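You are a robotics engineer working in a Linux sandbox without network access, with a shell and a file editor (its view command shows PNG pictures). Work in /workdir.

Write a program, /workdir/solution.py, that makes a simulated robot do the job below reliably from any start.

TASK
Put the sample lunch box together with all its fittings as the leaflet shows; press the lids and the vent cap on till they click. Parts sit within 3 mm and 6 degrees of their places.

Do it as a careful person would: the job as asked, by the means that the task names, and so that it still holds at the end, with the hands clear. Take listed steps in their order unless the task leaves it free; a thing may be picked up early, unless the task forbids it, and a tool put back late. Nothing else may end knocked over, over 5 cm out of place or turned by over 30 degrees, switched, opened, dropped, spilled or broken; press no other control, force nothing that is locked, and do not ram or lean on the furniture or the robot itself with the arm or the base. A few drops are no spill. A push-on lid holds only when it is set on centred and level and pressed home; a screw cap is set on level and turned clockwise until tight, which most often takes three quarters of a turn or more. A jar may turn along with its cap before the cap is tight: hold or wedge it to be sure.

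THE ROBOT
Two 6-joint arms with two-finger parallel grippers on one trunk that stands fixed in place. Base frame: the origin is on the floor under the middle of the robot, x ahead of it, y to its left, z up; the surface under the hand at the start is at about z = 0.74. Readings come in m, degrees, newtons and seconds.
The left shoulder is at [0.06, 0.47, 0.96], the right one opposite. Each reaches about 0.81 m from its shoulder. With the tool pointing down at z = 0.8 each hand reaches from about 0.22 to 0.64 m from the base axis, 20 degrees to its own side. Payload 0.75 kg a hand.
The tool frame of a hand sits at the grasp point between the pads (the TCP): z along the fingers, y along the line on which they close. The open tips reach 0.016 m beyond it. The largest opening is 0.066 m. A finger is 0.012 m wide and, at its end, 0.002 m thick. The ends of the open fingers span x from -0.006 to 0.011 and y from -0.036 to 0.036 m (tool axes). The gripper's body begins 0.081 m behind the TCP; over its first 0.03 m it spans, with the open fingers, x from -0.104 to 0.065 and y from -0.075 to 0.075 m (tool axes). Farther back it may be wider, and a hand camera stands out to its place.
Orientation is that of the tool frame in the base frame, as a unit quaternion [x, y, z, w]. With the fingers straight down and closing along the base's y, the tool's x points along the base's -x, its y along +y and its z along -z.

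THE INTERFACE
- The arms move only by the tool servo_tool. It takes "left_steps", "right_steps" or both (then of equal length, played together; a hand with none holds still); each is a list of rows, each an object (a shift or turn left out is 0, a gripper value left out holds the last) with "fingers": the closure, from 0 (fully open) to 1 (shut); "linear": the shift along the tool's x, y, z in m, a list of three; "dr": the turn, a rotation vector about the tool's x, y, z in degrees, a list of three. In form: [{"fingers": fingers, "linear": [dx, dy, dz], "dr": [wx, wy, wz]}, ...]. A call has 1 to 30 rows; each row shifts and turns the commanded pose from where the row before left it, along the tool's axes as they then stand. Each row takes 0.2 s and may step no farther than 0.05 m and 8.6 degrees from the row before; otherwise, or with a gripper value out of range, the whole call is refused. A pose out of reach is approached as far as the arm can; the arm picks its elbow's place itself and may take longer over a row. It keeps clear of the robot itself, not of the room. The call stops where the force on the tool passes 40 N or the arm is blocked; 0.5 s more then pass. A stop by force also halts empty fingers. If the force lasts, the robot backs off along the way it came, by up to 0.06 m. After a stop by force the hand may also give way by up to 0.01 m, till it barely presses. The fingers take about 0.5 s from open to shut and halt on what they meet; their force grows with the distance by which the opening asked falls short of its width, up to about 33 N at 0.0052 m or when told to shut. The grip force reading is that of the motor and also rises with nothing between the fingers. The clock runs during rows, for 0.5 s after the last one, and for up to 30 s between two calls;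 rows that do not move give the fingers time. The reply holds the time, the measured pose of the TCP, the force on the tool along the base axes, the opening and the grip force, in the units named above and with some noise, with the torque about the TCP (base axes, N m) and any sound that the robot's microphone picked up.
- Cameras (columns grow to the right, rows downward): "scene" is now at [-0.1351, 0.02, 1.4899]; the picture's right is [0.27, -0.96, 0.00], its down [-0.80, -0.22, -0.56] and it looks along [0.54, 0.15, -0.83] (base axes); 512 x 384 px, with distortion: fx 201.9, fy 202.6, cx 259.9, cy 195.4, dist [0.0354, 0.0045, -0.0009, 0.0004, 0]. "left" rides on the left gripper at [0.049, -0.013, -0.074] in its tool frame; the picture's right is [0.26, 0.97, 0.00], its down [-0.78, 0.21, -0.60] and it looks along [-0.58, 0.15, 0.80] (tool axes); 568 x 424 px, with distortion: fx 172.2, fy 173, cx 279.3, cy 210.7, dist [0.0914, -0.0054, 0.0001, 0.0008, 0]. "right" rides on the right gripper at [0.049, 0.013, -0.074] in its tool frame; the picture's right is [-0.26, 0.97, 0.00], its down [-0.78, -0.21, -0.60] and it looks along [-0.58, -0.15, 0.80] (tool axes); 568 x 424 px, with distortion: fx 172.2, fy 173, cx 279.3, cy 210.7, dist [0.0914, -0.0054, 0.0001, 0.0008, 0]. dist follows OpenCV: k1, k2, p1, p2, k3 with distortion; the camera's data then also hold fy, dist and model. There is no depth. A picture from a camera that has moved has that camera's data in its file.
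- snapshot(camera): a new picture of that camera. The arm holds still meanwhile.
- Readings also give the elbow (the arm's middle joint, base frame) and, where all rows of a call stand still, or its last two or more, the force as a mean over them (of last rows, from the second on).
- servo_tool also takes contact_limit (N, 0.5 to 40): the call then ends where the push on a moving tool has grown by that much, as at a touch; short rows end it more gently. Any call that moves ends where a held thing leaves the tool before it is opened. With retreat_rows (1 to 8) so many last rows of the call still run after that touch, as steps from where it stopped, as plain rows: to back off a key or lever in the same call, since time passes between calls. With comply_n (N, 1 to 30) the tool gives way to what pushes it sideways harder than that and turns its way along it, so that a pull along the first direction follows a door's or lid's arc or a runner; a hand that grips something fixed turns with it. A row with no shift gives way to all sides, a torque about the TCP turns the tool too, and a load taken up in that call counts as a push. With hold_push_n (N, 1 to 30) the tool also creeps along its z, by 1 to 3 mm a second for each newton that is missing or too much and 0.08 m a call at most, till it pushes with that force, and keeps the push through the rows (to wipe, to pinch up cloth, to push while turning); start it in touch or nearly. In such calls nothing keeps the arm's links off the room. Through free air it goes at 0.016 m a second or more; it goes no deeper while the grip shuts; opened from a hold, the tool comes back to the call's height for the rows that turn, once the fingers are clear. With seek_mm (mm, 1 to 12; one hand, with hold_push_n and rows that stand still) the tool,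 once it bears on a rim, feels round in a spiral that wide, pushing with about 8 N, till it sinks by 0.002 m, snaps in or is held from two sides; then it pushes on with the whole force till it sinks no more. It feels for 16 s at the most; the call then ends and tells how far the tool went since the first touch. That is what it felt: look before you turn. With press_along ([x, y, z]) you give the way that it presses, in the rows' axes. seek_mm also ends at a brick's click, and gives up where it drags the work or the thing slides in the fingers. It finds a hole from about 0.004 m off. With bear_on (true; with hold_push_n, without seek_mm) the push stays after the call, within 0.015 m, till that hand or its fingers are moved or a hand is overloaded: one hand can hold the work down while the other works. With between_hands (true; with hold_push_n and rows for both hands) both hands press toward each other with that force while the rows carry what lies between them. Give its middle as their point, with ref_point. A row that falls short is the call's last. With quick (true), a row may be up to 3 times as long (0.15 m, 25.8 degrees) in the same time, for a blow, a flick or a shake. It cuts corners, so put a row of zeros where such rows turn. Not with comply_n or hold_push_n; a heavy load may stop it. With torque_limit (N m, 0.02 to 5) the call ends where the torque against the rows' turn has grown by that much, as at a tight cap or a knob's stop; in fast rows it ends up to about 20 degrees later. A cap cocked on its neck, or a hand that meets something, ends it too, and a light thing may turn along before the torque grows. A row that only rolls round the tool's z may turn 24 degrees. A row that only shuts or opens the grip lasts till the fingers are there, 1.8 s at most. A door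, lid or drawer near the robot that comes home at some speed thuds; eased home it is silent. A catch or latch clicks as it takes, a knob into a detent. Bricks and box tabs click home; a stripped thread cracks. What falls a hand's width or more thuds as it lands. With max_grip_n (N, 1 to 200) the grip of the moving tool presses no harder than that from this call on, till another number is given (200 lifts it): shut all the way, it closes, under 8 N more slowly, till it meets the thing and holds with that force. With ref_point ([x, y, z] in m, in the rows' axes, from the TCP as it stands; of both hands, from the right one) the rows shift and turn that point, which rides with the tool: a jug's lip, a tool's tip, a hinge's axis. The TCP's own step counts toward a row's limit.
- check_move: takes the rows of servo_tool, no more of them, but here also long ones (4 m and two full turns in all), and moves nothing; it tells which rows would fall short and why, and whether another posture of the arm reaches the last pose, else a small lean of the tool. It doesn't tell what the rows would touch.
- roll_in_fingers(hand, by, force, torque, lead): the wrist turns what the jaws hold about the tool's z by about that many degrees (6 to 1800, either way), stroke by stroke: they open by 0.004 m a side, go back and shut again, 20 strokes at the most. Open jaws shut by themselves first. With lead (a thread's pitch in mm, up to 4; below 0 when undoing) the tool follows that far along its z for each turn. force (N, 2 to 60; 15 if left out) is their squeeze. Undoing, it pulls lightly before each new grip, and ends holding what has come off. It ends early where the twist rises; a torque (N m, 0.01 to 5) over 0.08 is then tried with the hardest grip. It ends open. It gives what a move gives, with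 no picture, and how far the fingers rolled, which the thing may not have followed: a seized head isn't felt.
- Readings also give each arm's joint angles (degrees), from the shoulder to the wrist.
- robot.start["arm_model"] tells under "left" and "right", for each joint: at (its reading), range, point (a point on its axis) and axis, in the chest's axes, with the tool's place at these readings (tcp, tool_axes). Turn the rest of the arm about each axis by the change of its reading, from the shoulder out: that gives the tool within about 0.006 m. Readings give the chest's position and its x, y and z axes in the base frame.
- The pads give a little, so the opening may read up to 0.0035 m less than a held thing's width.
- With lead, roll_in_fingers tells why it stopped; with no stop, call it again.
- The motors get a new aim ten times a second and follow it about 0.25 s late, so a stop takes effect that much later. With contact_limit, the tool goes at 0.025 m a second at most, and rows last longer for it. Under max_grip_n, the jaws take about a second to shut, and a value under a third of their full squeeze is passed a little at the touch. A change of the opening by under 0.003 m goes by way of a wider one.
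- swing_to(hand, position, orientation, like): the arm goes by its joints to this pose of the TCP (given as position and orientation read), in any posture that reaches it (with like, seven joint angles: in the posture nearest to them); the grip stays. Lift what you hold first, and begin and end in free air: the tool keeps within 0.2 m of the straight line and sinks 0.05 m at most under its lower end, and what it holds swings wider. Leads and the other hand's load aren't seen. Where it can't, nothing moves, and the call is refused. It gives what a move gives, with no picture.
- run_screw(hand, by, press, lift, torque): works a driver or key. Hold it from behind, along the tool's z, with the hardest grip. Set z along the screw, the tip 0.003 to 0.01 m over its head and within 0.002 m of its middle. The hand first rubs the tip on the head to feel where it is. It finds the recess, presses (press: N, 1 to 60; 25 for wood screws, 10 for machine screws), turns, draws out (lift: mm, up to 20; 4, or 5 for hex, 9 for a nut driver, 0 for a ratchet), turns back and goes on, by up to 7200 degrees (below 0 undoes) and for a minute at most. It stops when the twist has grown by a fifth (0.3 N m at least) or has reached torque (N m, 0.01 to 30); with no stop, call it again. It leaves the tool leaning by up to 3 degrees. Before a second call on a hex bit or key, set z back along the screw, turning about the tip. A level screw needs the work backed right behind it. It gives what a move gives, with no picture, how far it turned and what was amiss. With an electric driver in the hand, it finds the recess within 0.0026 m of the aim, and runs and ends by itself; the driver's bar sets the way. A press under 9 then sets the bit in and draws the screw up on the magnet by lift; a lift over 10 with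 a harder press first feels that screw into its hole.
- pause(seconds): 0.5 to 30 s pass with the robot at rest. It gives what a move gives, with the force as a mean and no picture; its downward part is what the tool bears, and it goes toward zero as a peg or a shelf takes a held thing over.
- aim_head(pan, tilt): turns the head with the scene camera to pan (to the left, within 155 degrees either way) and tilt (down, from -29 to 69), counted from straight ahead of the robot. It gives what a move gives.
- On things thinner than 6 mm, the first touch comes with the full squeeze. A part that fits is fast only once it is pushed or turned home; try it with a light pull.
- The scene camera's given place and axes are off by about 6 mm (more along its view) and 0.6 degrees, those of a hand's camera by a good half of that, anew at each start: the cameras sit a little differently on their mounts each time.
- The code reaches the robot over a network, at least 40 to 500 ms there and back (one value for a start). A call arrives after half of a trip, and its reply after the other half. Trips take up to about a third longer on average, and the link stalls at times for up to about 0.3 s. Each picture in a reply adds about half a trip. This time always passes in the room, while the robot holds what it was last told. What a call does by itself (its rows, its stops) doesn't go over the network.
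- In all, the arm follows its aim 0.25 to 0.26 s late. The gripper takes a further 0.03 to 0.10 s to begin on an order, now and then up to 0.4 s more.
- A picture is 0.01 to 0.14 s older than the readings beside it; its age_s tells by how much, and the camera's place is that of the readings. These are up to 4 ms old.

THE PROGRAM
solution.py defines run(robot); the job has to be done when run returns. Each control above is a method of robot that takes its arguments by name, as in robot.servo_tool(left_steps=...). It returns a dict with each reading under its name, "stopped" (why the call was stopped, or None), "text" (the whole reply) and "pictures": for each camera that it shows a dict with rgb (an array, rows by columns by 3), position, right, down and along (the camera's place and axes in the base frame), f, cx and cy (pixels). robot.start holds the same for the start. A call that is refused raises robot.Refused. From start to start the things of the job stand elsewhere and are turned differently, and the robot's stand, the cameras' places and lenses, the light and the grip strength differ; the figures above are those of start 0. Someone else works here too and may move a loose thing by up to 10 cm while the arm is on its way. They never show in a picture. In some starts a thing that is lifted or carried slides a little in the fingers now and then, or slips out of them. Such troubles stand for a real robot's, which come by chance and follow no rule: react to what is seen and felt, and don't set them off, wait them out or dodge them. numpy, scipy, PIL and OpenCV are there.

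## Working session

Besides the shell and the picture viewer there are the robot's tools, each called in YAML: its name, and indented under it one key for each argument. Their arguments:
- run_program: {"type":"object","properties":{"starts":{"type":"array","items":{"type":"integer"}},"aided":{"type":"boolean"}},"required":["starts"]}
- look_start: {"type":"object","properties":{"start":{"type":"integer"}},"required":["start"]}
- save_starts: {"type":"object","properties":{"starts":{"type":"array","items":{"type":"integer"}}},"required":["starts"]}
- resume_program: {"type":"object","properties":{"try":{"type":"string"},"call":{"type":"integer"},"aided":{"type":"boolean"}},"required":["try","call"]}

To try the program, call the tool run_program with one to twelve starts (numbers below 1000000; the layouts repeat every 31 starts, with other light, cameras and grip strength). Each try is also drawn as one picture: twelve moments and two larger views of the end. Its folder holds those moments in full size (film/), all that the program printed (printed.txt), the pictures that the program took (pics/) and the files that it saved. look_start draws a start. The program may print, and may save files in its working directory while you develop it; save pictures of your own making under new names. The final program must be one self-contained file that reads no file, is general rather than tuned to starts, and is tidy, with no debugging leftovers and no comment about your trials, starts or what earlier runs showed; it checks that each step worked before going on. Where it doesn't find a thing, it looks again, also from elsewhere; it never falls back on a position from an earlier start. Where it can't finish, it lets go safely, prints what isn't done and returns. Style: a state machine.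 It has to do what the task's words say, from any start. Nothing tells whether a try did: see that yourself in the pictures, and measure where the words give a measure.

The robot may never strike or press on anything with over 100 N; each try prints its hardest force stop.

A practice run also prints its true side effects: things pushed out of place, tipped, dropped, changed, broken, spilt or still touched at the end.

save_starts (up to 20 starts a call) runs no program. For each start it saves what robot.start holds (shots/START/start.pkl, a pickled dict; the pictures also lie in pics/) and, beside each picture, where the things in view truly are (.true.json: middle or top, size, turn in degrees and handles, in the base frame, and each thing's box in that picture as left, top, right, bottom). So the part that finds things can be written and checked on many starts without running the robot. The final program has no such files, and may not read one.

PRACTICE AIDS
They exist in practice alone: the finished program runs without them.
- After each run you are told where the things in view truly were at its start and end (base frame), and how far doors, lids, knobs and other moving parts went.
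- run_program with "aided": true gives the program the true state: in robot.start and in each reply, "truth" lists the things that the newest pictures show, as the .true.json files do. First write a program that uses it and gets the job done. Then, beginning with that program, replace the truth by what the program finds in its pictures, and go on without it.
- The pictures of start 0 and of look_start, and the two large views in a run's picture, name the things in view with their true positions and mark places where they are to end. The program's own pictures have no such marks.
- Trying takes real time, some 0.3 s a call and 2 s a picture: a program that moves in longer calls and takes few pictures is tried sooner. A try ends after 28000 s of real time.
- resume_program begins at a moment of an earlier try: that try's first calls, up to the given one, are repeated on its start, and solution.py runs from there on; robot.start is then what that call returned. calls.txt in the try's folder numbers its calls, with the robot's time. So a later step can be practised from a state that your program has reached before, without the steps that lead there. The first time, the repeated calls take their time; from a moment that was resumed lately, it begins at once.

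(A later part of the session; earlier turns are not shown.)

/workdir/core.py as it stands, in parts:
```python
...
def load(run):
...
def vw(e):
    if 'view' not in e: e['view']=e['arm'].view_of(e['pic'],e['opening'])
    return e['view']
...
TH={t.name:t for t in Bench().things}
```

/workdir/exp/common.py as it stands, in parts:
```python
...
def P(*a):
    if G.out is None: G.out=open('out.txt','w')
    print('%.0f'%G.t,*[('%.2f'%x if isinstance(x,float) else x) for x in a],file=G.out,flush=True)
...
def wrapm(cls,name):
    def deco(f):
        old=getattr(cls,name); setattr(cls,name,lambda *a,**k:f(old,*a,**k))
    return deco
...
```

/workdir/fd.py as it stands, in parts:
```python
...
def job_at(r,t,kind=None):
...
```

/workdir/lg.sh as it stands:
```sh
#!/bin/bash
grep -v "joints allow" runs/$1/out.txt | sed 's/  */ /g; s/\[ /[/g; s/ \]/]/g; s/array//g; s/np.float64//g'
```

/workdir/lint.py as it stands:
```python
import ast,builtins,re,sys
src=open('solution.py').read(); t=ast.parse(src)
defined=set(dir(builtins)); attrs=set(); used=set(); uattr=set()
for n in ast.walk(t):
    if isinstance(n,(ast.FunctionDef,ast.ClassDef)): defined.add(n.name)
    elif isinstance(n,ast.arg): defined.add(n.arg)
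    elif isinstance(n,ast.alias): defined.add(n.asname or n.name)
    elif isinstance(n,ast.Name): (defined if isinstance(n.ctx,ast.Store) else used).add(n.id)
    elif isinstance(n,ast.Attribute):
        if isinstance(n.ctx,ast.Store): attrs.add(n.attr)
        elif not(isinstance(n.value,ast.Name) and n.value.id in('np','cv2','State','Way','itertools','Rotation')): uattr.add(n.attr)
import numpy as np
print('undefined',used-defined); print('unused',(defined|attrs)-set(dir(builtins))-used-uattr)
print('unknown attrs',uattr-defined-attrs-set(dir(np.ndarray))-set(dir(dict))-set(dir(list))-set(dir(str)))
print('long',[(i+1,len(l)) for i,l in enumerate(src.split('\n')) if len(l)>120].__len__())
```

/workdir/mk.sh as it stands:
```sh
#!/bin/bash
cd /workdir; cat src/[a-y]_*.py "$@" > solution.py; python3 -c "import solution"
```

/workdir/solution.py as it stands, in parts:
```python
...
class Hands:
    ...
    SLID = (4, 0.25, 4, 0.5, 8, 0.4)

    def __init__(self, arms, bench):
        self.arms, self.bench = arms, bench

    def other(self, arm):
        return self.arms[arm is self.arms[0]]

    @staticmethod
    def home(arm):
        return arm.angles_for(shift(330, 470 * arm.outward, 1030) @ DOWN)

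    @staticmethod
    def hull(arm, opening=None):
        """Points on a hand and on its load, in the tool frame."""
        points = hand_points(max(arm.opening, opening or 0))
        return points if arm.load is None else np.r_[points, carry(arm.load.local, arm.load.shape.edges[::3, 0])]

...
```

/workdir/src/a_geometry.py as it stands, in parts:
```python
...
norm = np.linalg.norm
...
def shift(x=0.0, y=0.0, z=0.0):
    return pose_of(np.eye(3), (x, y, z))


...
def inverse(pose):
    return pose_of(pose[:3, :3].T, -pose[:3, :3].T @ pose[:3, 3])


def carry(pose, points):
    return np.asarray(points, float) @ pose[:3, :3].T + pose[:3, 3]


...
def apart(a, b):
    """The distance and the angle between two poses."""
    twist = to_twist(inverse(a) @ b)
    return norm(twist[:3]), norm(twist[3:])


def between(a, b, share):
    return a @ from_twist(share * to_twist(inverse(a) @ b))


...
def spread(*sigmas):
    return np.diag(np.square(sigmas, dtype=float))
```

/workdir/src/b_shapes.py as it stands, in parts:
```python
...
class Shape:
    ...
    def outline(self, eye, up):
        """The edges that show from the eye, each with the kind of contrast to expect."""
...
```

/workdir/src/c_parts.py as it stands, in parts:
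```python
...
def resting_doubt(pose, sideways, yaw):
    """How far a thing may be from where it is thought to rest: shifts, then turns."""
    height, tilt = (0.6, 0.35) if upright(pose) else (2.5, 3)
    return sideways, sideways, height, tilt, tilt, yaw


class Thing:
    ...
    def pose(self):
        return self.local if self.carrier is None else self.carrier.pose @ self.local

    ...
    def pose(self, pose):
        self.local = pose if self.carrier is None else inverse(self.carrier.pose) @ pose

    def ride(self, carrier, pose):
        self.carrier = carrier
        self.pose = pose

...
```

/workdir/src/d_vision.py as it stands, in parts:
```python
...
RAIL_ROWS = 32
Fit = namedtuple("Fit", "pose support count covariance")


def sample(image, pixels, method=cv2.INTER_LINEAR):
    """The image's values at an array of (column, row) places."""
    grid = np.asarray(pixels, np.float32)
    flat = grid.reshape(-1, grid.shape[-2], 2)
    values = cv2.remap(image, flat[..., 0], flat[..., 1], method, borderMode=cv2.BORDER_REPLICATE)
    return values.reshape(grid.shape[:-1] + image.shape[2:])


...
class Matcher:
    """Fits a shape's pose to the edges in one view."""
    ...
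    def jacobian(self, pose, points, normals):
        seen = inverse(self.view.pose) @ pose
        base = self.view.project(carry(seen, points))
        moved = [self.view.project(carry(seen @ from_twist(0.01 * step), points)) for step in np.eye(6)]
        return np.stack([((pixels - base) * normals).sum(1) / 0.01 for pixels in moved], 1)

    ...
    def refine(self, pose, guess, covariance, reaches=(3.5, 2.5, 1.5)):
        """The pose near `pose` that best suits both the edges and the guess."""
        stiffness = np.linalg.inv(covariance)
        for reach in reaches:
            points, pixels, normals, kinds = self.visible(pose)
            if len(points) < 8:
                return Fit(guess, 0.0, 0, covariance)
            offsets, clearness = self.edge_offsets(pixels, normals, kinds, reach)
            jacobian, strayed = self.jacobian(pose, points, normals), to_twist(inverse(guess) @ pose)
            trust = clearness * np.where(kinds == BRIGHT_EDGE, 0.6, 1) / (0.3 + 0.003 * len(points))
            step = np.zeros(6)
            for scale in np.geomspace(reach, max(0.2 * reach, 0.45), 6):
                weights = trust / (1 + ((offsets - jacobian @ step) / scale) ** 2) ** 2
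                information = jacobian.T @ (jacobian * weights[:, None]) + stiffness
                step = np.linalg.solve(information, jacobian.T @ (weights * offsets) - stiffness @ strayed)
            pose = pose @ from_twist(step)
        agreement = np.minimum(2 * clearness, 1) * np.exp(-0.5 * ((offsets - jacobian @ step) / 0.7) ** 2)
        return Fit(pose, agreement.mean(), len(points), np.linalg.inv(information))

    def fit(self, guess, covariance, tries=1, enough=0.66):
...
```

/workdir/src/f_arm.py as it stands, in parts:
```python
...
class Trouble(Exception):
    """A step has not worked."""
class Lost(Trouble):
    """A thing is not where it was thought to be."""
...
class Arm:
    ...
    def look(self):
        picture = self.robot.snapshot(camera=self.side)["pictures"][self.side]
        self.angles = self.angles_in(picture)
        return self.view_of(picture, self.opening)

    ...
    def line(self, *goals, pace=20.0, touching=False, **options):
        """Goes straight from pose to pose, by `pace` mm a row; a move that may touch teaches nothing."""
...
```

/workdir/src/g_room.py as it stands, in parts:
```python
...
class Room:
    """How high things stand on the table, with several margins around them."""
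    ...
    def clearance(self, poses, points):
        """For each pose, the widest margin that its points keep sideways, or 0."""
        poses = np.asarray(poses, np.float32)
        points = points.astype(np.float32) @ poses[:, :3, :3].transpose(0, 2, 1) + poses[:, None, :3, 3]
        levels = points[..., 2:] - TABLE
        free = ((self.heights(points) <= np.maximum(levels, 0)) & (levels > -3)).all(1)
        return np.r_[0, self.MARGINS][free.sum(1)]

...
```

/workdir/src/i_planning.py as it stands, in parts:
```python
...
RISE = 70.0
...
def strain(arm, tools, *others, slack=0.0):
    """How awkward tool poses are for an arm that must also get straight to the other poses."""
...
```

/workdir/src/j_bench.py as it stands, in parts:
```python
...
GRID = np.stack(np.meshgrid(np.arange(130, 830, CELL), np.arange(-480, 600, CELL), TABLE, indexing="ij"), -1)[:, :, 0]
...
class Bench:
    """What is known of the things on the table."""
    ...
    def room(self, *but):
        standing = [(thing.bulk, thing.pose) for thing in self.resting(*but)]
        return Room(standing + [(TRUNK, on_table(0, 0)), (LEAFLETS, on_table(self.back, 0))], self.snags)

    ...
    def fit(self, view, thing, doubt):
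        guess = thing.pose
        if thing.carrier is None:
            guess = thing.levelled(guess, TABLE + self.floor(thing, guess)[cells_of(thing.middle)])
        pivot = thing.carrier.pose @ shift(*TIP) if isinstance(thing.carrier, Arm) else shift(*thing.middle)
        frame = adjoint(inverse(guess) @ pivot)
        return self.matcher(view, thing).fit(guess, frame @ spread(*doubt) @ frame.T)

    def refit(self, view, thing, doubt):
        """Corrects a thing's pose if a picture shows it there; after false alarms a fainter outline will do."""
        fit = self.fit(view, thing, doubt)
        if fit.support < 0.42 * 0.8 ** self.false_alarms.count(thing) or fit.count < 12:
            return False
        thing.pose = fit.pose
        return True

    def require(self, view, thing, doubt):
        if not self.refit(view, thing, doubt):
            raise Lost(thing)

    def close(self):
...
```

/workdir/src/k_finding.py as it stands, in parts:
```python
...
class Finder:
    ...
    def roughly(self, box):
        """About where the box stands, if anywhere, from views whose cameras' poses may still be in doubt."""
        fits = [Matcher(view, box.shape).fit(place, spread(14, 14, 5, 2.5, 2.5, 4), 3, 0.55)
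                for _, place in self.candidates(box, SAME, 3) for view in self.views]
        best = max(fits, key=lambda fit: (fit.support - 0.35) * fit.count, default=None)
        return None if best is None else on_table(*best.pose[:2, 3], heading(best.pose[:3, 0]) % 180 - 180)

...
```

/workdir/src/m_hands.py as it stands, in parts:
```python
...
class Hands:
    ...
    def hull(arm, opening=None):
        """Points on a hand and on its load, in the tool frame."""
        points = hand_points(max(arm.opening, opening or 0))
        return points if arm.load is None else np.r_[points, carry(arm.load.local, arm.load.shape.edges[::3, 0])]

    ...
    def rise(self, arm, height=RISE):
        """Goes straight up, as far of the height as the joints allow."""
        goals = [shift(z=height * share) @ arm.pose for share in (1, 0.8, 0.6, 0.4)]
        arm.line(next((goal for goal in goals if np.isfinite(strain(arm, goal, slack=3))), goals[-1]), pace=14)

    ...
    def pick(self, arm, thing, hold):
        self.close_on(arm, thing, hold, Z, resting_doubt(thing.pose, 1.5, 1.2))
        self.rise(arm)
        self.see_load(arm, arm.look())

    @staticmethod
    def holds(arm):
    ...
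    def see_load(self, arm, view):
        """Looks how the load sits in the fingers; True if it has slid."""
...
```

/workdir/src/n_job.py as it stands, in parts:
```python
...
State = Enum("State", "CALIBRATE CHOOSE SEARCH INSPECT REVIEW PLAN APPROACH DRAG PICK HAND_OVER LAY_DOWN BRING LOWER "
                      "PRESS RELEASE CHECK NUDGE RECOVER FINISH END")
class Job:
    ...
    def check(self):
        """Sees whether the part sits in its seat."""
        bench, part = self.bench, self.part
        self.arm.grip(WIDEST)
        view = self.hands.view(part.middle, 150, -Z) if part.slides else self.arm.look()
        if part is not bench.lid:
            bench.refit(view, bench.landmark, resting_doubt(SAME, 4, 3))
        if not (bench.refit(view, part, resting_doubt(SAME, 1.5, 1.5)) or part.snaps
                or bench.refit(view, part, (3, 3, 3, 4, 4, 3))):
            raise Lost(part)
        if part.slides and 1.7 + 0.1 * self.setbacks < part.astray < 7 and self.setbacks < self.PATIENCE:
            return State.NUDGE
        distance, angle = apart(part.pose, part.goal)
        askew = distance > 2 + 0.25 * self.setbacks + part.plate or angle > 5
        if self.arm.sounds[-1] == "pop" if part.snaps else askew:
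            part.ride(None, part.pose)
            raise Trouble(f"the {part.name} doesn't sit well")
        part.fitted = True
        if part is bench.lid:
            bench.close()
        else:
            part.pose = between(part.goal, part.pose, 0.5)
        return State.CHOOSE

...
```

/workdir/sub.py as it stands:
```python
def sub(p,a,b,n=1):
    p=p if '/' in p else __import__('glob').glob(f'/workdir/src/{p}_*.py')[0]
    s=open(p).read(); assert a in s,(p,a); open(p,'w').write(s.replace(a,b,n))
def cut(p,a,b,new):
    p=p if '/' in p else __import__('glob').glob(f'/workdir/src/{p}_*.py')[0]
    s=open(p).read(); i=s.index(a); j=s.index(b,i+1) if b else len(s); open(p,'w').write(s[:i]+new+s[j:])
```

View /workdir/v/a.png

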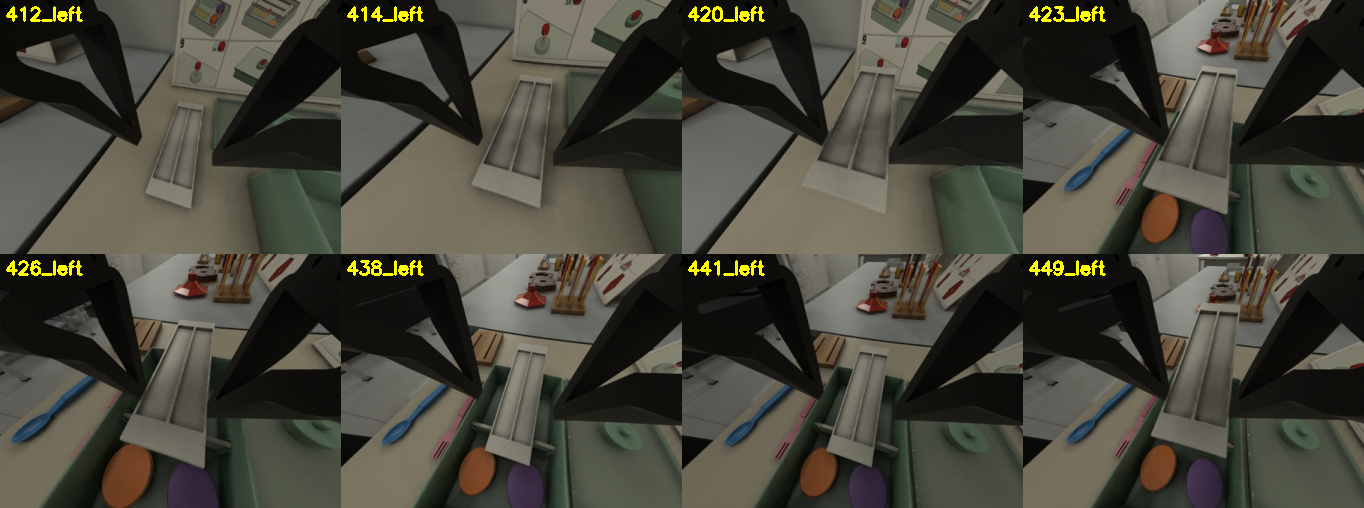

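```bash
cd /workdir && grep -n "^Fit = " -B2 -A1 src/*.py && python3 - <<'E'
from sub import *
import re
sub('d','"pose support count covariance"','"pose support weakest count covariance"')
sub('d','return Fit(guess, 0.0, 0, covariance)','return Fit(guess, 0.0, 0.0, 0, covariance)')
sub('d','''        return Fit(pose, agreement.mean(), len(points), np.linalg.inv(information))
''','''        slides = np.linalg.qr(jacobian[:, :3] @ pose[:2, :3].T)[0]
        weakest = np.linalg.eigvalsh(slides.T @ (slides * agreement[:, None]))[0]
        return Fit(pose, agreement.mean(), weakest, len(points), np.linalg.inv(information))
''')
E
cat > wk.py <<'E'
from fd import *
def one(r):
    out=[]
    for e in load(r):
        for f in e['fits']:
            n=f['name']
            if e['tag']!='approach' or f['support']<.5 or TH[n].round: continue
            s=TH[n].shape; m=Matcher(vw(e),s,[(TH[k].shape,p) for k,p in f['poses'].items() if k!=n])
            for d in(0,-55,-25,25,55):
                g=f['guess']@shift(d); q=m.fit(g,f['cov']); out.append((n,d,q.support,q.weakest,apart(q.pose,f['pose'])[0],max(apart(q.pose,g))))
    return out
if __name__=='__main__':
    cv2.setNumThreads(1)
    with mp.Pool(2) as p: A=sum(p.map(one,[d.split('/')[1] for d in sorted(glob.glob('runs/029*/log.pkl')+glob.glob('runs/034*/log.pkl')+glob.glob('runs/04[04]*/log.pkl'))]),[])
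    np.set_printoptions(precision=2)
    for n in sorted({a[0] for a in A}):
        B=np.array([a[1:] for a in A if a[0]==n]); good=B[B[:,0]==0]; bad=B[(B[:,3]>10)&(B[:,1]>.42)]
        print(n,len(good),'good weakest lowest',np.sort(good[:,2])[:5],'| wrongly accepted',len(bad),'of',4*len(good),'weakest highest',np.sort(bad[:,2])[::-1][:6],'>.25:',(bad[:,2]>.25).sum())
E
time python3 wk.py
```

```text
src/d_vision.py-11-
src/d_vision.py-12-RAIL_ROWS = 32
src/d_vision.py:13:Fit = namedtuple("Fit", "pose support count covariance")
src/d_vision.py-14-
box 33 good weakest lowest [0.52 0.53 0.54 0.57 0.58] | wrongly accepted 66 of 132 weakest highest [0.49 0.48 0.4  0.31 0.31 0.3 ] >.25: 20
box lid 43 good weakest lowest [0.2  0.35 0.4  0.4  0.48] | wrongly accepted 9 of 172 weakest highest [0.09 0.04 0.04 0.03 0.01 0.01] >.25: 0
cutlery rest 39 good weakest lowest [0.43 0.49 0.85 0.91 0.93] | wrongly accepted 152 of 156 weakest highest [0.91 0.82 0.7  0.64 0.54 0.51] >.25: 46
fork 37 good weakest lowest [0.06 0.4  0.41 0.5  0.53] | wrongly accepted 19 of 148 weakest highest [0.45 0.42 0.42 0.33 0.23 0.16] >.25: 4
grooved divider 47 good weakest lowest [0.43 0.44 0.45 0.49 0.49] | wrongly accepted 108 of 188 weakest highest [0.7  0.69 0.68 0.68 0.67 0.67] >.25: 48
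short divider 33 good weakest lowest [0.39 0.4  0.47 0.5  0.51] | wrongly accepted 75 of 132 weakest highest [0.63 0.59 0.54 0.53 0.37 0.27] >.25: 6
spoon 31 good weakest lowest [0.39 0.51 0.55 0.57 0.58] | wrongly accepted 7 of 124 weakest highest [0.22 0.14 0.14 0.1  0.03 0.01] >.25: 0
real	2m5.065s
user	3m43.720s
sys	0m11.556s
```

```bash
cd /workdir && cat > wk2.py <<'E'
from fd import *
def one(r):
    out=[]; rng=np.random.default_rng(0); nb=0
    for i,e in enumerate(load(r)):
        for f in e['fits']:
            n=f['name']; nb+=n=='box' and e['tag']=='bring'
            if not(e['tag']=='approach' or n=='box' and e['tag']=='bring' and nb%4==len(r)%4) or f['support']<.45 or TH[n].round: continue
            s=TH[n].shape; m=Matcher(vw(e),s,[(TH[k].shape,p) for k,p in f['poses'].items() if k!=n]); R=[]
            for d in(0,*np.arange(-100,101,20)+rng.uniform(-10,10)):
                q=m.fit(f['pose']@shift(d),spread(7,1,1,.4,.4,.6)); R.append((carry(inverse(f['pose']),q.pose[:3,3])[0],q.support,q.weakest,q.count))
            out.append((n,r,i,np.array(R)))
    return out
if __name__=='__main__':
    cv2.setNumThreads(1)
    with mp.Pool(2) as p: A=sum(p.map(one,[d.split('/')[1] for d in sorted(glob.glob('runs/029*/log.pkl')+glob.glob('runs/034*/log.pkl')+glob.glob('runs/04[04]*/log.pkl'))]),[])
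    pickle.dump(A,open('v/wk.pkl','wb'))
E
time python3 wk2.py; cat > wk3.py <<'E'
import pickle,numpy as np
np.set_printoptions(precision=2,suppress=True,linewidth=170); A=pickle.load(open('v/wk.pkl','rb'))
M={'sup':lambda R:R[:,1],'s+w/2':lambda R:R[:,1]+R[:,2]/2,'cnt':lambda R:(R[:,1]-.35)*R[:,3]/R[0,3],'cnt+w':lambda R:(R[:,1]+R[:,2]/2-.35)*R[:,3]/R[0,3]}
for n in sorted({a[0] for a in A}):
    B=[a[3] for a in A if a[0]==n]; print(n,len(B),'scan hits',sum((abs(R[1:,0])<5).any() for R in B),*[f"\n   {k} {np.sort([f(R)[0]-f(R)[abs(R[:,0])>9].max() for R in B])[:5]}"[1 if i else 0:] for i,(k,f) in enumerate(M.items())])
E
python3 wk3.py
```

```text
box 102 scan hits 98 
   sup [-0.1  -0.05 -0.03 -0.03 -0.02]    s+w/2 [-0.26 -0.25 -0.17 -0.15 -0.15]    cnt [0.   0.01 0.02 0.02 0.02]    cnt+w [-0.12 -0.07 -0.07 -0.01  0.02]
box lid 43 scan hits 43 
   sup [0.21 0.29 0.31 0.32 0.34]    s+w/2 [0.28 0.43 0.46 0.56 0.61]    cnt [0.29 0.3  0.34 0.34 0.35]    cnt+w [0.38 0.44 0.5  0.59 0.62]
cutlery rest 39 scan hits 39 
   sup [-0.    0.08  0.08  0.08  0.08]    s+w/2 [-0.01  0.32  0.33  0.34  0.34]    cnt [-0.    0.1   0.11  0.11  0.11]    cnt+w [-0.01  0.33  0.37  0.37  0.37]
fork 37 scan hits 37 
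   sup [0.11 0.14 0.2  0.24 0.24]    s+w/2 [0.09 0.35 0.39 0.41 0.41]    cnt [0.14 0.15 0.25 0.25 0.26]    cnt+w [0.19 0.36 0.47 0.48 0.49]
grooved divider 47 scan hits 47 
   sup [-0.09 -0.08 -0.06 -0.05 -0.05]    s+w/2 [-0.22 -0.18 -0.17 -0.15 -0.14]    cnt [0.07 0.1  0.11 0.16 0.19]    cnt+w [0.22 0.32 0.33 0.35 0.37]
short divider 33 scan hits 33 
   sup [0.04 0.05 0.06 0.07 0.07]    s+w/2 [0.11 0.12 0.12 0.13 0.13]    cnt [0.06 0.07 0.07 0.08 0.08]    cnt+w [0.07 0.08 0.09 0.09 0.1 ]
spoon 31 scan hits 31 
   sup [0.31 0.35 0.35 0.36 0.39]    s+w/2 [0.53 0.59 0.67 0.68 0.68]    cnt [0.35 0.36 0.38 0.39 0.39]    cnt+w [0.58 0.63 0.67 0.67 0.67]
real	5m30.367s
user	9m45.506s
sys	0m28.123s
```

```bash
cd /workdir && cp old/src_045/d_vision.py src/d_vision.py && python3 - <<'E'
from sub import *
sub('d','''def sample(''','''def evidence(fit):
    """How much speaks for a fit, among others that show more or less of the outline."""
    return (fit.support - 0.35) * fit.count


def sample(''')
sub('k','key=lambda fit: (fit.support - 0.35) * fit.count, default','key=evidence, default')
sub('j','''    def require(self, view, thing, doubt):
        if not self.refit(view, thing, doubt):
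            raise Lost(thing)
''','''    def ends_agree(self, view, thing):
        """A long thing's sides look the same when it is shifted lengthwise: True if no such place suits better."""
        if thing.round or isinstance(thing.carrier, Arm) or thing in self.false_alarms:
            return True
        matcher, doubt = self.matcher(view, thing), spread(7, 1, 1, 0.4, 0.4, 0.6)
        fits = {x: matcher.fit(thing.pose @ shift(x), doubt) for x in range(-100, 101, 20)}
        best = max(fits.values(), key=evidence)
        here = matcher.refine(thing.pose, thing.pose, doubt, (1.5,))
        return apart(best.pose, thing.pose)[0] < 9 or evidence(best) < evidence(here) + 0.04 * here.count

    def require(self, view, thing, doubt):
        if not (self.refit(view, thing, doubt) and self.ends_agree(view, thing)):
            raise Lost(thing)
''')
sub('n','''            part.ride(None, part.pose)
            raise Trouble(f"the {part.name} doesn't sit well")
''','''            part.ride(None, part.pose)
            if self.trouble and self.failed is State.CHECK:
                self.missing = part
            raise Trouble(f"the {part.name} doesn't sit well")
''')
sub('m','''        self.rise(arm)
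        self.see_load(arm, arm.look())

''','''        self.lift(arm)
        self.see_load(arm, arm.look())

    def lift(self, arm):
        """Takes a load up; from near the table's front edge it goes inward as it rises, if there is room."""
        margin = carry(arm.load.pose, arm.load.shape.corners)[:, 0].min() - GRID[self.bench.area][:, 0].min()
        goal = shift(min(65 - margin, 45), 0, RISE) @ arm.pose
        way = [shift(z=-8) @ between(arm.pose, goal, share) for share in np.linspace(0.15, 1, 12)]
        if (margin < 55 and np.isfinite(strain(arm, goal))
                and self.bench.room().clearance(way, self.hull(arm)).min() == Room.MARGINS[-1]):
            arm.line(goal, pace=14)
        else:
            self.rise(arm)

''')
E
./mk.sh; python3 lint.py | grep -v unknown; cat > wk4.py <<'E'
from fd import *
def one(r):
    out=[]; rng=np.random.default_rng(len(r)+int(r[-2:])); b=Bench(); T={t.name:t for t in b.things}
    for i,e in enumerate(load(r)):
        for k,f in enumerate(e['fits']):
            n=f['name']; t=T[n]
            kind=e['tag']=='approach' or e['tag'] in('pick','nudge') and len(e['fits'])==1 or e['tag'] in('bring','lower') and k==2
            if not kind or f['support']<.42 or t.round or rng.random()>(.2 if n=='box' else .45): continue
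            for x in b.things: x.local=f['poses'].get(x.name)
            t.local=f['pose']; ok=b.ends_agree(vw(e),t); miss=None
            if e['tag'] in('approach','bring'):
                t.local=f['pose']@shift(rng.choice((-1,1))*rng.uniform(20,90)); miss=b.refit(vw(e),t,resting_doubt(t.pose,5,5)) and b.ends_agree(vw(e),t) and apart(t.pose,f['pose'])[0]>9
            out.append((n,e['tag'],ok,miss,r,i))
    return out
if __name__=='__main__':
    cv2.setNumThreads(1)
    with mp.Pool(2) as p: A=sum(p.map(one,[d.split('/')[1] for d in sorted(glob.glob('runs/029*/log.pkl')+glob.glob('runs/034*/log.pkl')+glob.glob('runs/04[04]*/log.pkl'))]),[])
    for n in sorted({a[0] for a in A}):
        B=[a for a in A if a[0]==n]; print(n,'false alarms',[(a[1],*a[4:]) for a in B if not a[2]],'of',len(B),'| shifts missed',sum(bool(a[3]) for a in B),'of',sum(a[3] is not None for a in B))
E
time timeout 570 python3 wk4.py
```

```text
undefined {'trouble'}
unused {'review', 'press', 'finish', 'recover', 'check', 'choose', '_', 'approach', 'release', 'calibrate', 'inspect'}
long 0
box false alarms [] of 159 | shifts missed 0 of 69
box lid false alarms [] of 67 | shifts missed 0 of 28
cutlery rest false alarms [('approach', '034_start143', 81)] of 37 | shifts missed 0 of 20
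fork false alarms [] of 33 | shifts missed 0 of 16
grooved divider false alarms [] of 39 | shifts missed 0 of 21
short divider false alarms [] of 29 | shifts missed 0 of 11
spoon false alarms [] of 25 | shifts missed 0 of 11
real	9m12.560s
user	15m13.763s
sys	0m39.055s
```

```bash
cd /workdir && ./lg.sh 034_start143 | grep "fit#8[12] " | cut -c1-130; cat > exp/along.py <<'E'

SHIFTED=set(); ARNG=np.random.default_rng(5)
@wrapm(Job,'plan')
def _(old,j):
    t=j.part
    if not t.round and t.name not in SHIFTED:
        SHIFTED.add(t.name); d=ARNG.uniform(25,60); t.pose=min((t.pose@shift(s*d) for s in(-1,1)),key=lambda p:norm(p[:2,3]-(420,250))); P('  TEXT ALONG',t.name,d)
    return old(j)
@wrapm(Hands,'lift')
def _(old,h,a):
    p=a.pose; m=carry(a.load.pose,a.load.shape.corners)[:,0].min()-GRID[h.bench.area][:,0].min(); old(h,a); P('  TEXT LIFT',a.load.name,int(m),int((a.pose-p)[0,3]))
E
./mk.sh exp/common.py exp/along.py exp/log.py
```

```text
724 fit#81 cutlery rest 0.83 302 d [0.5 -5.3 0.7 0.5 0.2 0.1] err [5.6 -20.8 -1.7] tilt 9
727 fit#82 cutlery rest 0.80 315 d [0.1 -1. -1. -0.3 0.4 0.1] err [5.7 -21.8 -2.6] tilt 9
```

run_program:
  starts: [204,210,207]
  aided: true

```text
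start 204: the program ran to its end; ended at 1241 s after 536 calls; force stops 0; side effects: none; picture: runs/046_start204/film.png
truly, at the start (base frame, m): sample lunch box middle [0.53, 0.16, 0.771], turned -90.0 degrees; grooved divider middle [0.563, 0.454, 0.744], turned 35.0 degrees; short divider middle [0.361, 0.365, 0.762], turned -85.0 degrees; orange sauce pot middle [0.54, -0.074, 0.754], turned 46.0 degrees; purple sauce pot middle [0.452, -0.085, 0.754], turned -133.0 degrees; cutlery rest middle [0.569, 0.357, 0.744], turned -180.0 degrees; thick spoon middle [0.355, 0.175, 0.746], turned -98.0 degrees; thick fork middle [0.43, 0.176, 0.746], turned -90.0 degrees; orange pot lid middle [0.492, 0.017, 0.746], turned 64.0 degrees; purple pot lid middle [0.618, -0.06, 0.746], turned -66.0 degrees; lunch box lid middle [0.682, 0.205, 0.757], turned -91.0 degrees; vent cap middle [0.417, 0.025, 0.748], turned -2.0 degrees; divider holder middle [0.383, 0.367, 0.748], turned -85.0 degrees; two numeral middle [0.435, -0.167, 0.78], turned -90.0 degrees; seven numeral middle [0.435, -0.223, 0.78], turned -90.0 degrees; yuan sign middle [0.515, -0.167, 0.78], turned -90.0 degrees
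truly, at the end (base frame, m): sample lunch box middle [0.529, 0.163, 0.771], turned -90.0 degrees; grooved divider middle [0.529, 0.157, 0.761], turned 0.0 degrees; cutlery rest middle [0.529, 0.162, 0.783], turned 90.0 degrees; thick spoon middle [0.515, 0.162, 0.789], turned -90.0 degrees; thick fork middle [0.542, 0.163, 0.789], turned -90.0 degrees; orange pot lid middle [0.5, 0.112, 0.77], turned 134.0 degrees; purple pot lid middle [0.558, 0.112, 0.77], turned 93.0 degrees; lunch box lid middle [0.529, 0.163, 0.813], turned -90.0 degrees; vent cap middle [0.529, 0.163, 0.83], turned -72.0 degrees; numeral rail middle [0.4, -0.41, 0.758], turned -90.0 degrees; divider holder middle [0.383, 0.368, 0.748], turned -84.0 degrees; price stand base middle [0.525, -0.41, 0.751], turned -90.0 degrees; seven numeral middle [0.435, -0.223, 0.78], turned -90.0 degrees; nine numeral middle [0.515, -0.223, 0.78], turned -90.0 degrees; yellow pane middle [0.581, 0.705, 0.811], turned -90.0 degrees; two numeral middle [0.435, -0.167, 0.78], turned -90.0 degrees
Setback: the grooved divider is not where it was.
Setback: the short divider is not where it was.
Setback: the cutlery rest is not where it was.
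Setback: the spoon is not where it was.
Setback: the fork lies differently.
Setback: the box lid is not where it was.
The lunch box is put together.

start 210: the program ran to its end; ended at 1563 s after 724 calls; force stops 0; side effects: none; picture: runs/046_start210/film.png
truly, at the start (base frame, m): sample lunch box middle [0.51, 0.083, 0.771], turned -96.0 degrees; grooved divider middle [0.329, 0.264, 0.744], turned 91.0 degrees; short divider middle [0.393, 0.271, 0.762], turned -90.0 degrees; orange sauce pot middle [0.599, -0.145, 0.754], turned -119.0 degrees; purple sauce pot middle [0.508, -0.088, 0.754], turned -42.0 degrees; cutlery rest middle [0.637, 0.322, 0.744], turned 69.0 degrees; thick spoon middle [0.4, 0.109, 0.746], turned -89.0 degrees; thick fork middle [0.381, -0.176, 0.746], turned -93.0 degrees; orange pot lid middle [0.444, -0.173, 0.746], turned -105.0 degrees; purple pot lid middle [0.685, -0.155, 0.746], turned -147.0 degrees; lunch box lid middle [0.67, 0.06, 0.757], turned -90.0 degrees; vent cap middle [0.454, -0.058, 0.748], turned -8.0 degrees; divider holder middle [0.415, 0.271, 0.748], turned -90.0 degrees; two numeral middle [0.435, -0.267, 0.78], turned -90.0 degrees; seven numeral middle [0.435, -0.323, 0.78], turned -90.0 degrees; yuan sign middle [0.515, -0.267, 0.78], turned -90.0 degrees
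truly, at the end (base frame, m): sample lunch box middle [0.511, 0.074, 0.771], turned -95.0 degrees; grooved divider middle [0.51, 0.068, 0.761], turned -5.0 degrees; orange sauce pot middle [0.478, 0.026, 0.758], turned -32.0 degrees; cutlery rest middle [0.511, 0.073, 0.783], turned -94.0 degrees; thick spoon middle [0.497, 0.075, 0.789], turned -94.0 degrees; thick fork middle [0.524, 0.073, 0.789], turned -95.0 degrees; orange pot lid middle [0.478, 0.026, 0.77], turned -111.0 degrees; purple pot lid middle [0.535, 0.021, 0.77], turned -2.0 degrees; lunch box lid middle [0.511, 0.074, 0.813], turned -95.0 degrees; vent cap middle [0.511, 0.074, 0.83], turned 59.0 degrees; numeral rail middle [0.4, -0.51, 0.758], turned -90.0 degrees; seven numeral middle [0.435, -0.323, 0.78], turned -90.0 degrees; two numeral middle [0.435, -0.267, 0.78], turned -90.0 degrees; nine numeral middle [0.515, -0.323, 0.78], turned -90.0 degrees; price stand base middle [0.525, -0.51, 0.751], turned -90.0 degrees; divider holder middle [0.414, 0.272, 0.748], turned -90.0 degrees
Setback: the grooved divider is not where it was.
Setback: the short divider is not where it was.
Setback: the cutlery rest is not where it was.
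Setback: the spoon is not where it was.
Setback: the fork lies differently.
Setback: the box lid is not where it was.
The lunch box is put together.

start 207: the program ran to its end; ended at 1240 s after 604 calls; force stops 0; side effects: none; picture: runs/046_start207/film.png
truly, at the start (base frame, m): sample lunch box middle [0.43, 0.06, 0.771], turned -90.0 degrees; grooved divider middle [0.236, 0.211, 0.744], turned -86.0 degrees; short divider middle [0.316, 0.256, 0.762], turned -83.0 degrees; orange sauce pot middle [0.503, -0.082, 0.754], turned -103.0 degrees; purple sauce pot middle [0.328, -0.075, 0.754], turned 163.0 degrees; cutlery rest middle [0.547, 0.274, 0.744], turned -152.0 degrees; thick spoon middle [0.252, 0.048, 0.746], turned -85.0 degrees; thick fork middle [0.321, 0.087, 0.746], turned -89.0 degrees; orange pot lid middle [0.469, -0.183, 0.746], turned -172.0 degrees; purple pot lid middle [0.612, -0.092, 0.746], turned 103.0 degrees; lunch box lid middle [0.587, 0.083, 0.757], turned -89.0 degrees; vent cap middle [0.596, -0.161, 0.748], turned 126.0 degrees; divider holder middle [0.338, 0.258, 0.748], turned -83.0 degrees; two numeral middle [0.335, -0.267, 0.78], turned -90.0 degrees; yuan sign middle [0.415, -0.267, 0.78], turned -90.0 degrees; seven numeral middle [0.335, -0.323, 0.78], turned -90.0 degrees
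truly, at the end (base frame, m): sample lunch box middle [0.43, 0.057, 0.771], turned -89.0 degrees; grooved divider middle [0.431, 0.052, 0.761], turned 1.0 degrees; orange sauce pot middle [0.403, 0.005, 0.758], turned -140.0 degrees; cutlery rest middle [0.431, 0.057, 0.783], turned 91.0 degrees; thick spoon middle [0.417, 0.057, 0.789], turned -88.0 degrees; thick fork middle [0.443, 0.057, 0.789], turned -89.0 degrees; orange pot lid middle [0.403, 0.005, 0.77], turned 180.0 degrees; purple pot lid middle [0.461, 0.007, 0.77], turned 74.0 degrees; lunch box lid middle [0.43, 0.057, 0.813], turned -88.0 degrees; vent cap middle [0.43, 0.057, 0.83], turned 147.0 degrees; numeral rail middle [0.3, -0.51, 0.758], turned -90.0 degrees; seven numeral middle [0.335, -0.323, 0.78], turned -90.0 degrees; price stand base middle [0.425, -0.51, 0.751], turned -90.0 degrees; yellow pane middle [0.482, 0.605, 0.811], turned -90.0 degrees; nine numeral middle [0.415, -0.323, 0.78], turned -90.0 degrees; yellow pane middle [0.523, 0.605, 0.811], turned -90.0 degrees
Setback: the grooved divider is not where it was.
Setback: the short divider is not where it was.
Setback: the cutlery rest is not where it was.
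Setback: the spoon lies differently.
Setback: the fork lies differently.
Setback: the box lid is not where it was.
The lunch box is put together.
```

```bash
cd /workdir && for s in 204 210 207; do grep "TEXT LIFT" runs/046_start$s/out.txt | sed 's/.*LIFT //' | awk '$(NF-1)<70' | tr '\n' ';'; echo; done; ./mk.sh && python3 lint.py | grep -v unknown && cp solution.py old/solution_047.py && cp -r src old/src_047 && wc -l solution.py
```

```text
grooved divider 46 16;short divider 65 0;purple pot lid 44 21;spoon 44 19;
grooved divider 31 32;grooved divider 53 12;orange pot 63 0;orange pot lid 63 1;purple pot lid 65 0;
grooved divider 18 -1;spoon 36 26;
undefined {'trouble'}
unused {'review', 'check', 'inspect', 'choose', 'approach', '_', 'finish', 'calibrate', 'release', 'recover', 'press'}
long 0
2264 solution.py
```

```bash
cd /workdir && python3 - <<'E'
from fd import *
D=pickle.load(open('runs/046_start207/log.pkl','rb')); S=D['snaps']; k=next(i for i,s in enumerate(S) if s[2]=='pick')+1
j,t=job_at('046_start207',S[k][1],S[k][2]); a=j.arm; p=shift(z=-RISE)@a.pose; room=j.bench.room(); print(S[k][2],carry(p,j.hands.hull(a))[:,2].min())
for d in(45,35,25,15):
    way=[shift(s*d,0,s*RISE)@p for s in np.linspace(.15,1,12)]; print(d,strain(a,way[-1]),strain(a,way[-1],slack=3),room.clearance(shift(z=-8)@way,j.hands.hull(a)))
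E
```

```text
hand_over 737.0395211311958
45 inf inf [7 7 7 7 7 7 7 7 7 7 7 7]
35 inf inf [4 7 7 7 7 7 7 7 7 7 7 7]
25 inf inf [4 7 7 7 7 7 7 7 7 7 7 7]
15 inf 28.846521432398518 [4 4 4 7 7 7 7 7 7 7 7 7]
```

```bash
cd /workdir && python3 - <<'E'
from sub import *
cut('m','    def lift(self, arm):','    @staticmethod\n    def holds','''    def lift(self, arm):
        """Takes a load up; from near the table's front edge it goes inward as it rises, as far as there is room."""
        margin = carry(arm.load.pose, arm.load.shape.corners)[:, 0].min() - GRID[self.bench.area][:, 0].min()
        for inward in np.arange(min(65 - margin, 45), 10, -10):
            way = [shift(share * inward, 0, share * RISE) @ arm.pose for share in np.linspace(0.15, 1, 12)]
            if (np.isfinite(strain(arm, way[-1], slack=3))
                    and self.bench.room().clearance(shift(z=-8) @ way, self.hull(arm)).min() >= 4):
                arm.line(way[-1], pace=14)
                return
        self.rise(arm)

''')
E
./mk.sh && python3 lint.py | grep -v unknown && cp solution.py old/solution_047.py && rm -r old/src_047 && cp -r src old/src_047 && wc -l solution.py
```

```text
undefined {'trouble'}
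unused {'press', '_', 'choose', 'release', 'recover', 'check', 'calibrate', 'approach', 'finish', 'review', 'inspect'}
long 0
2264 solution.py
```

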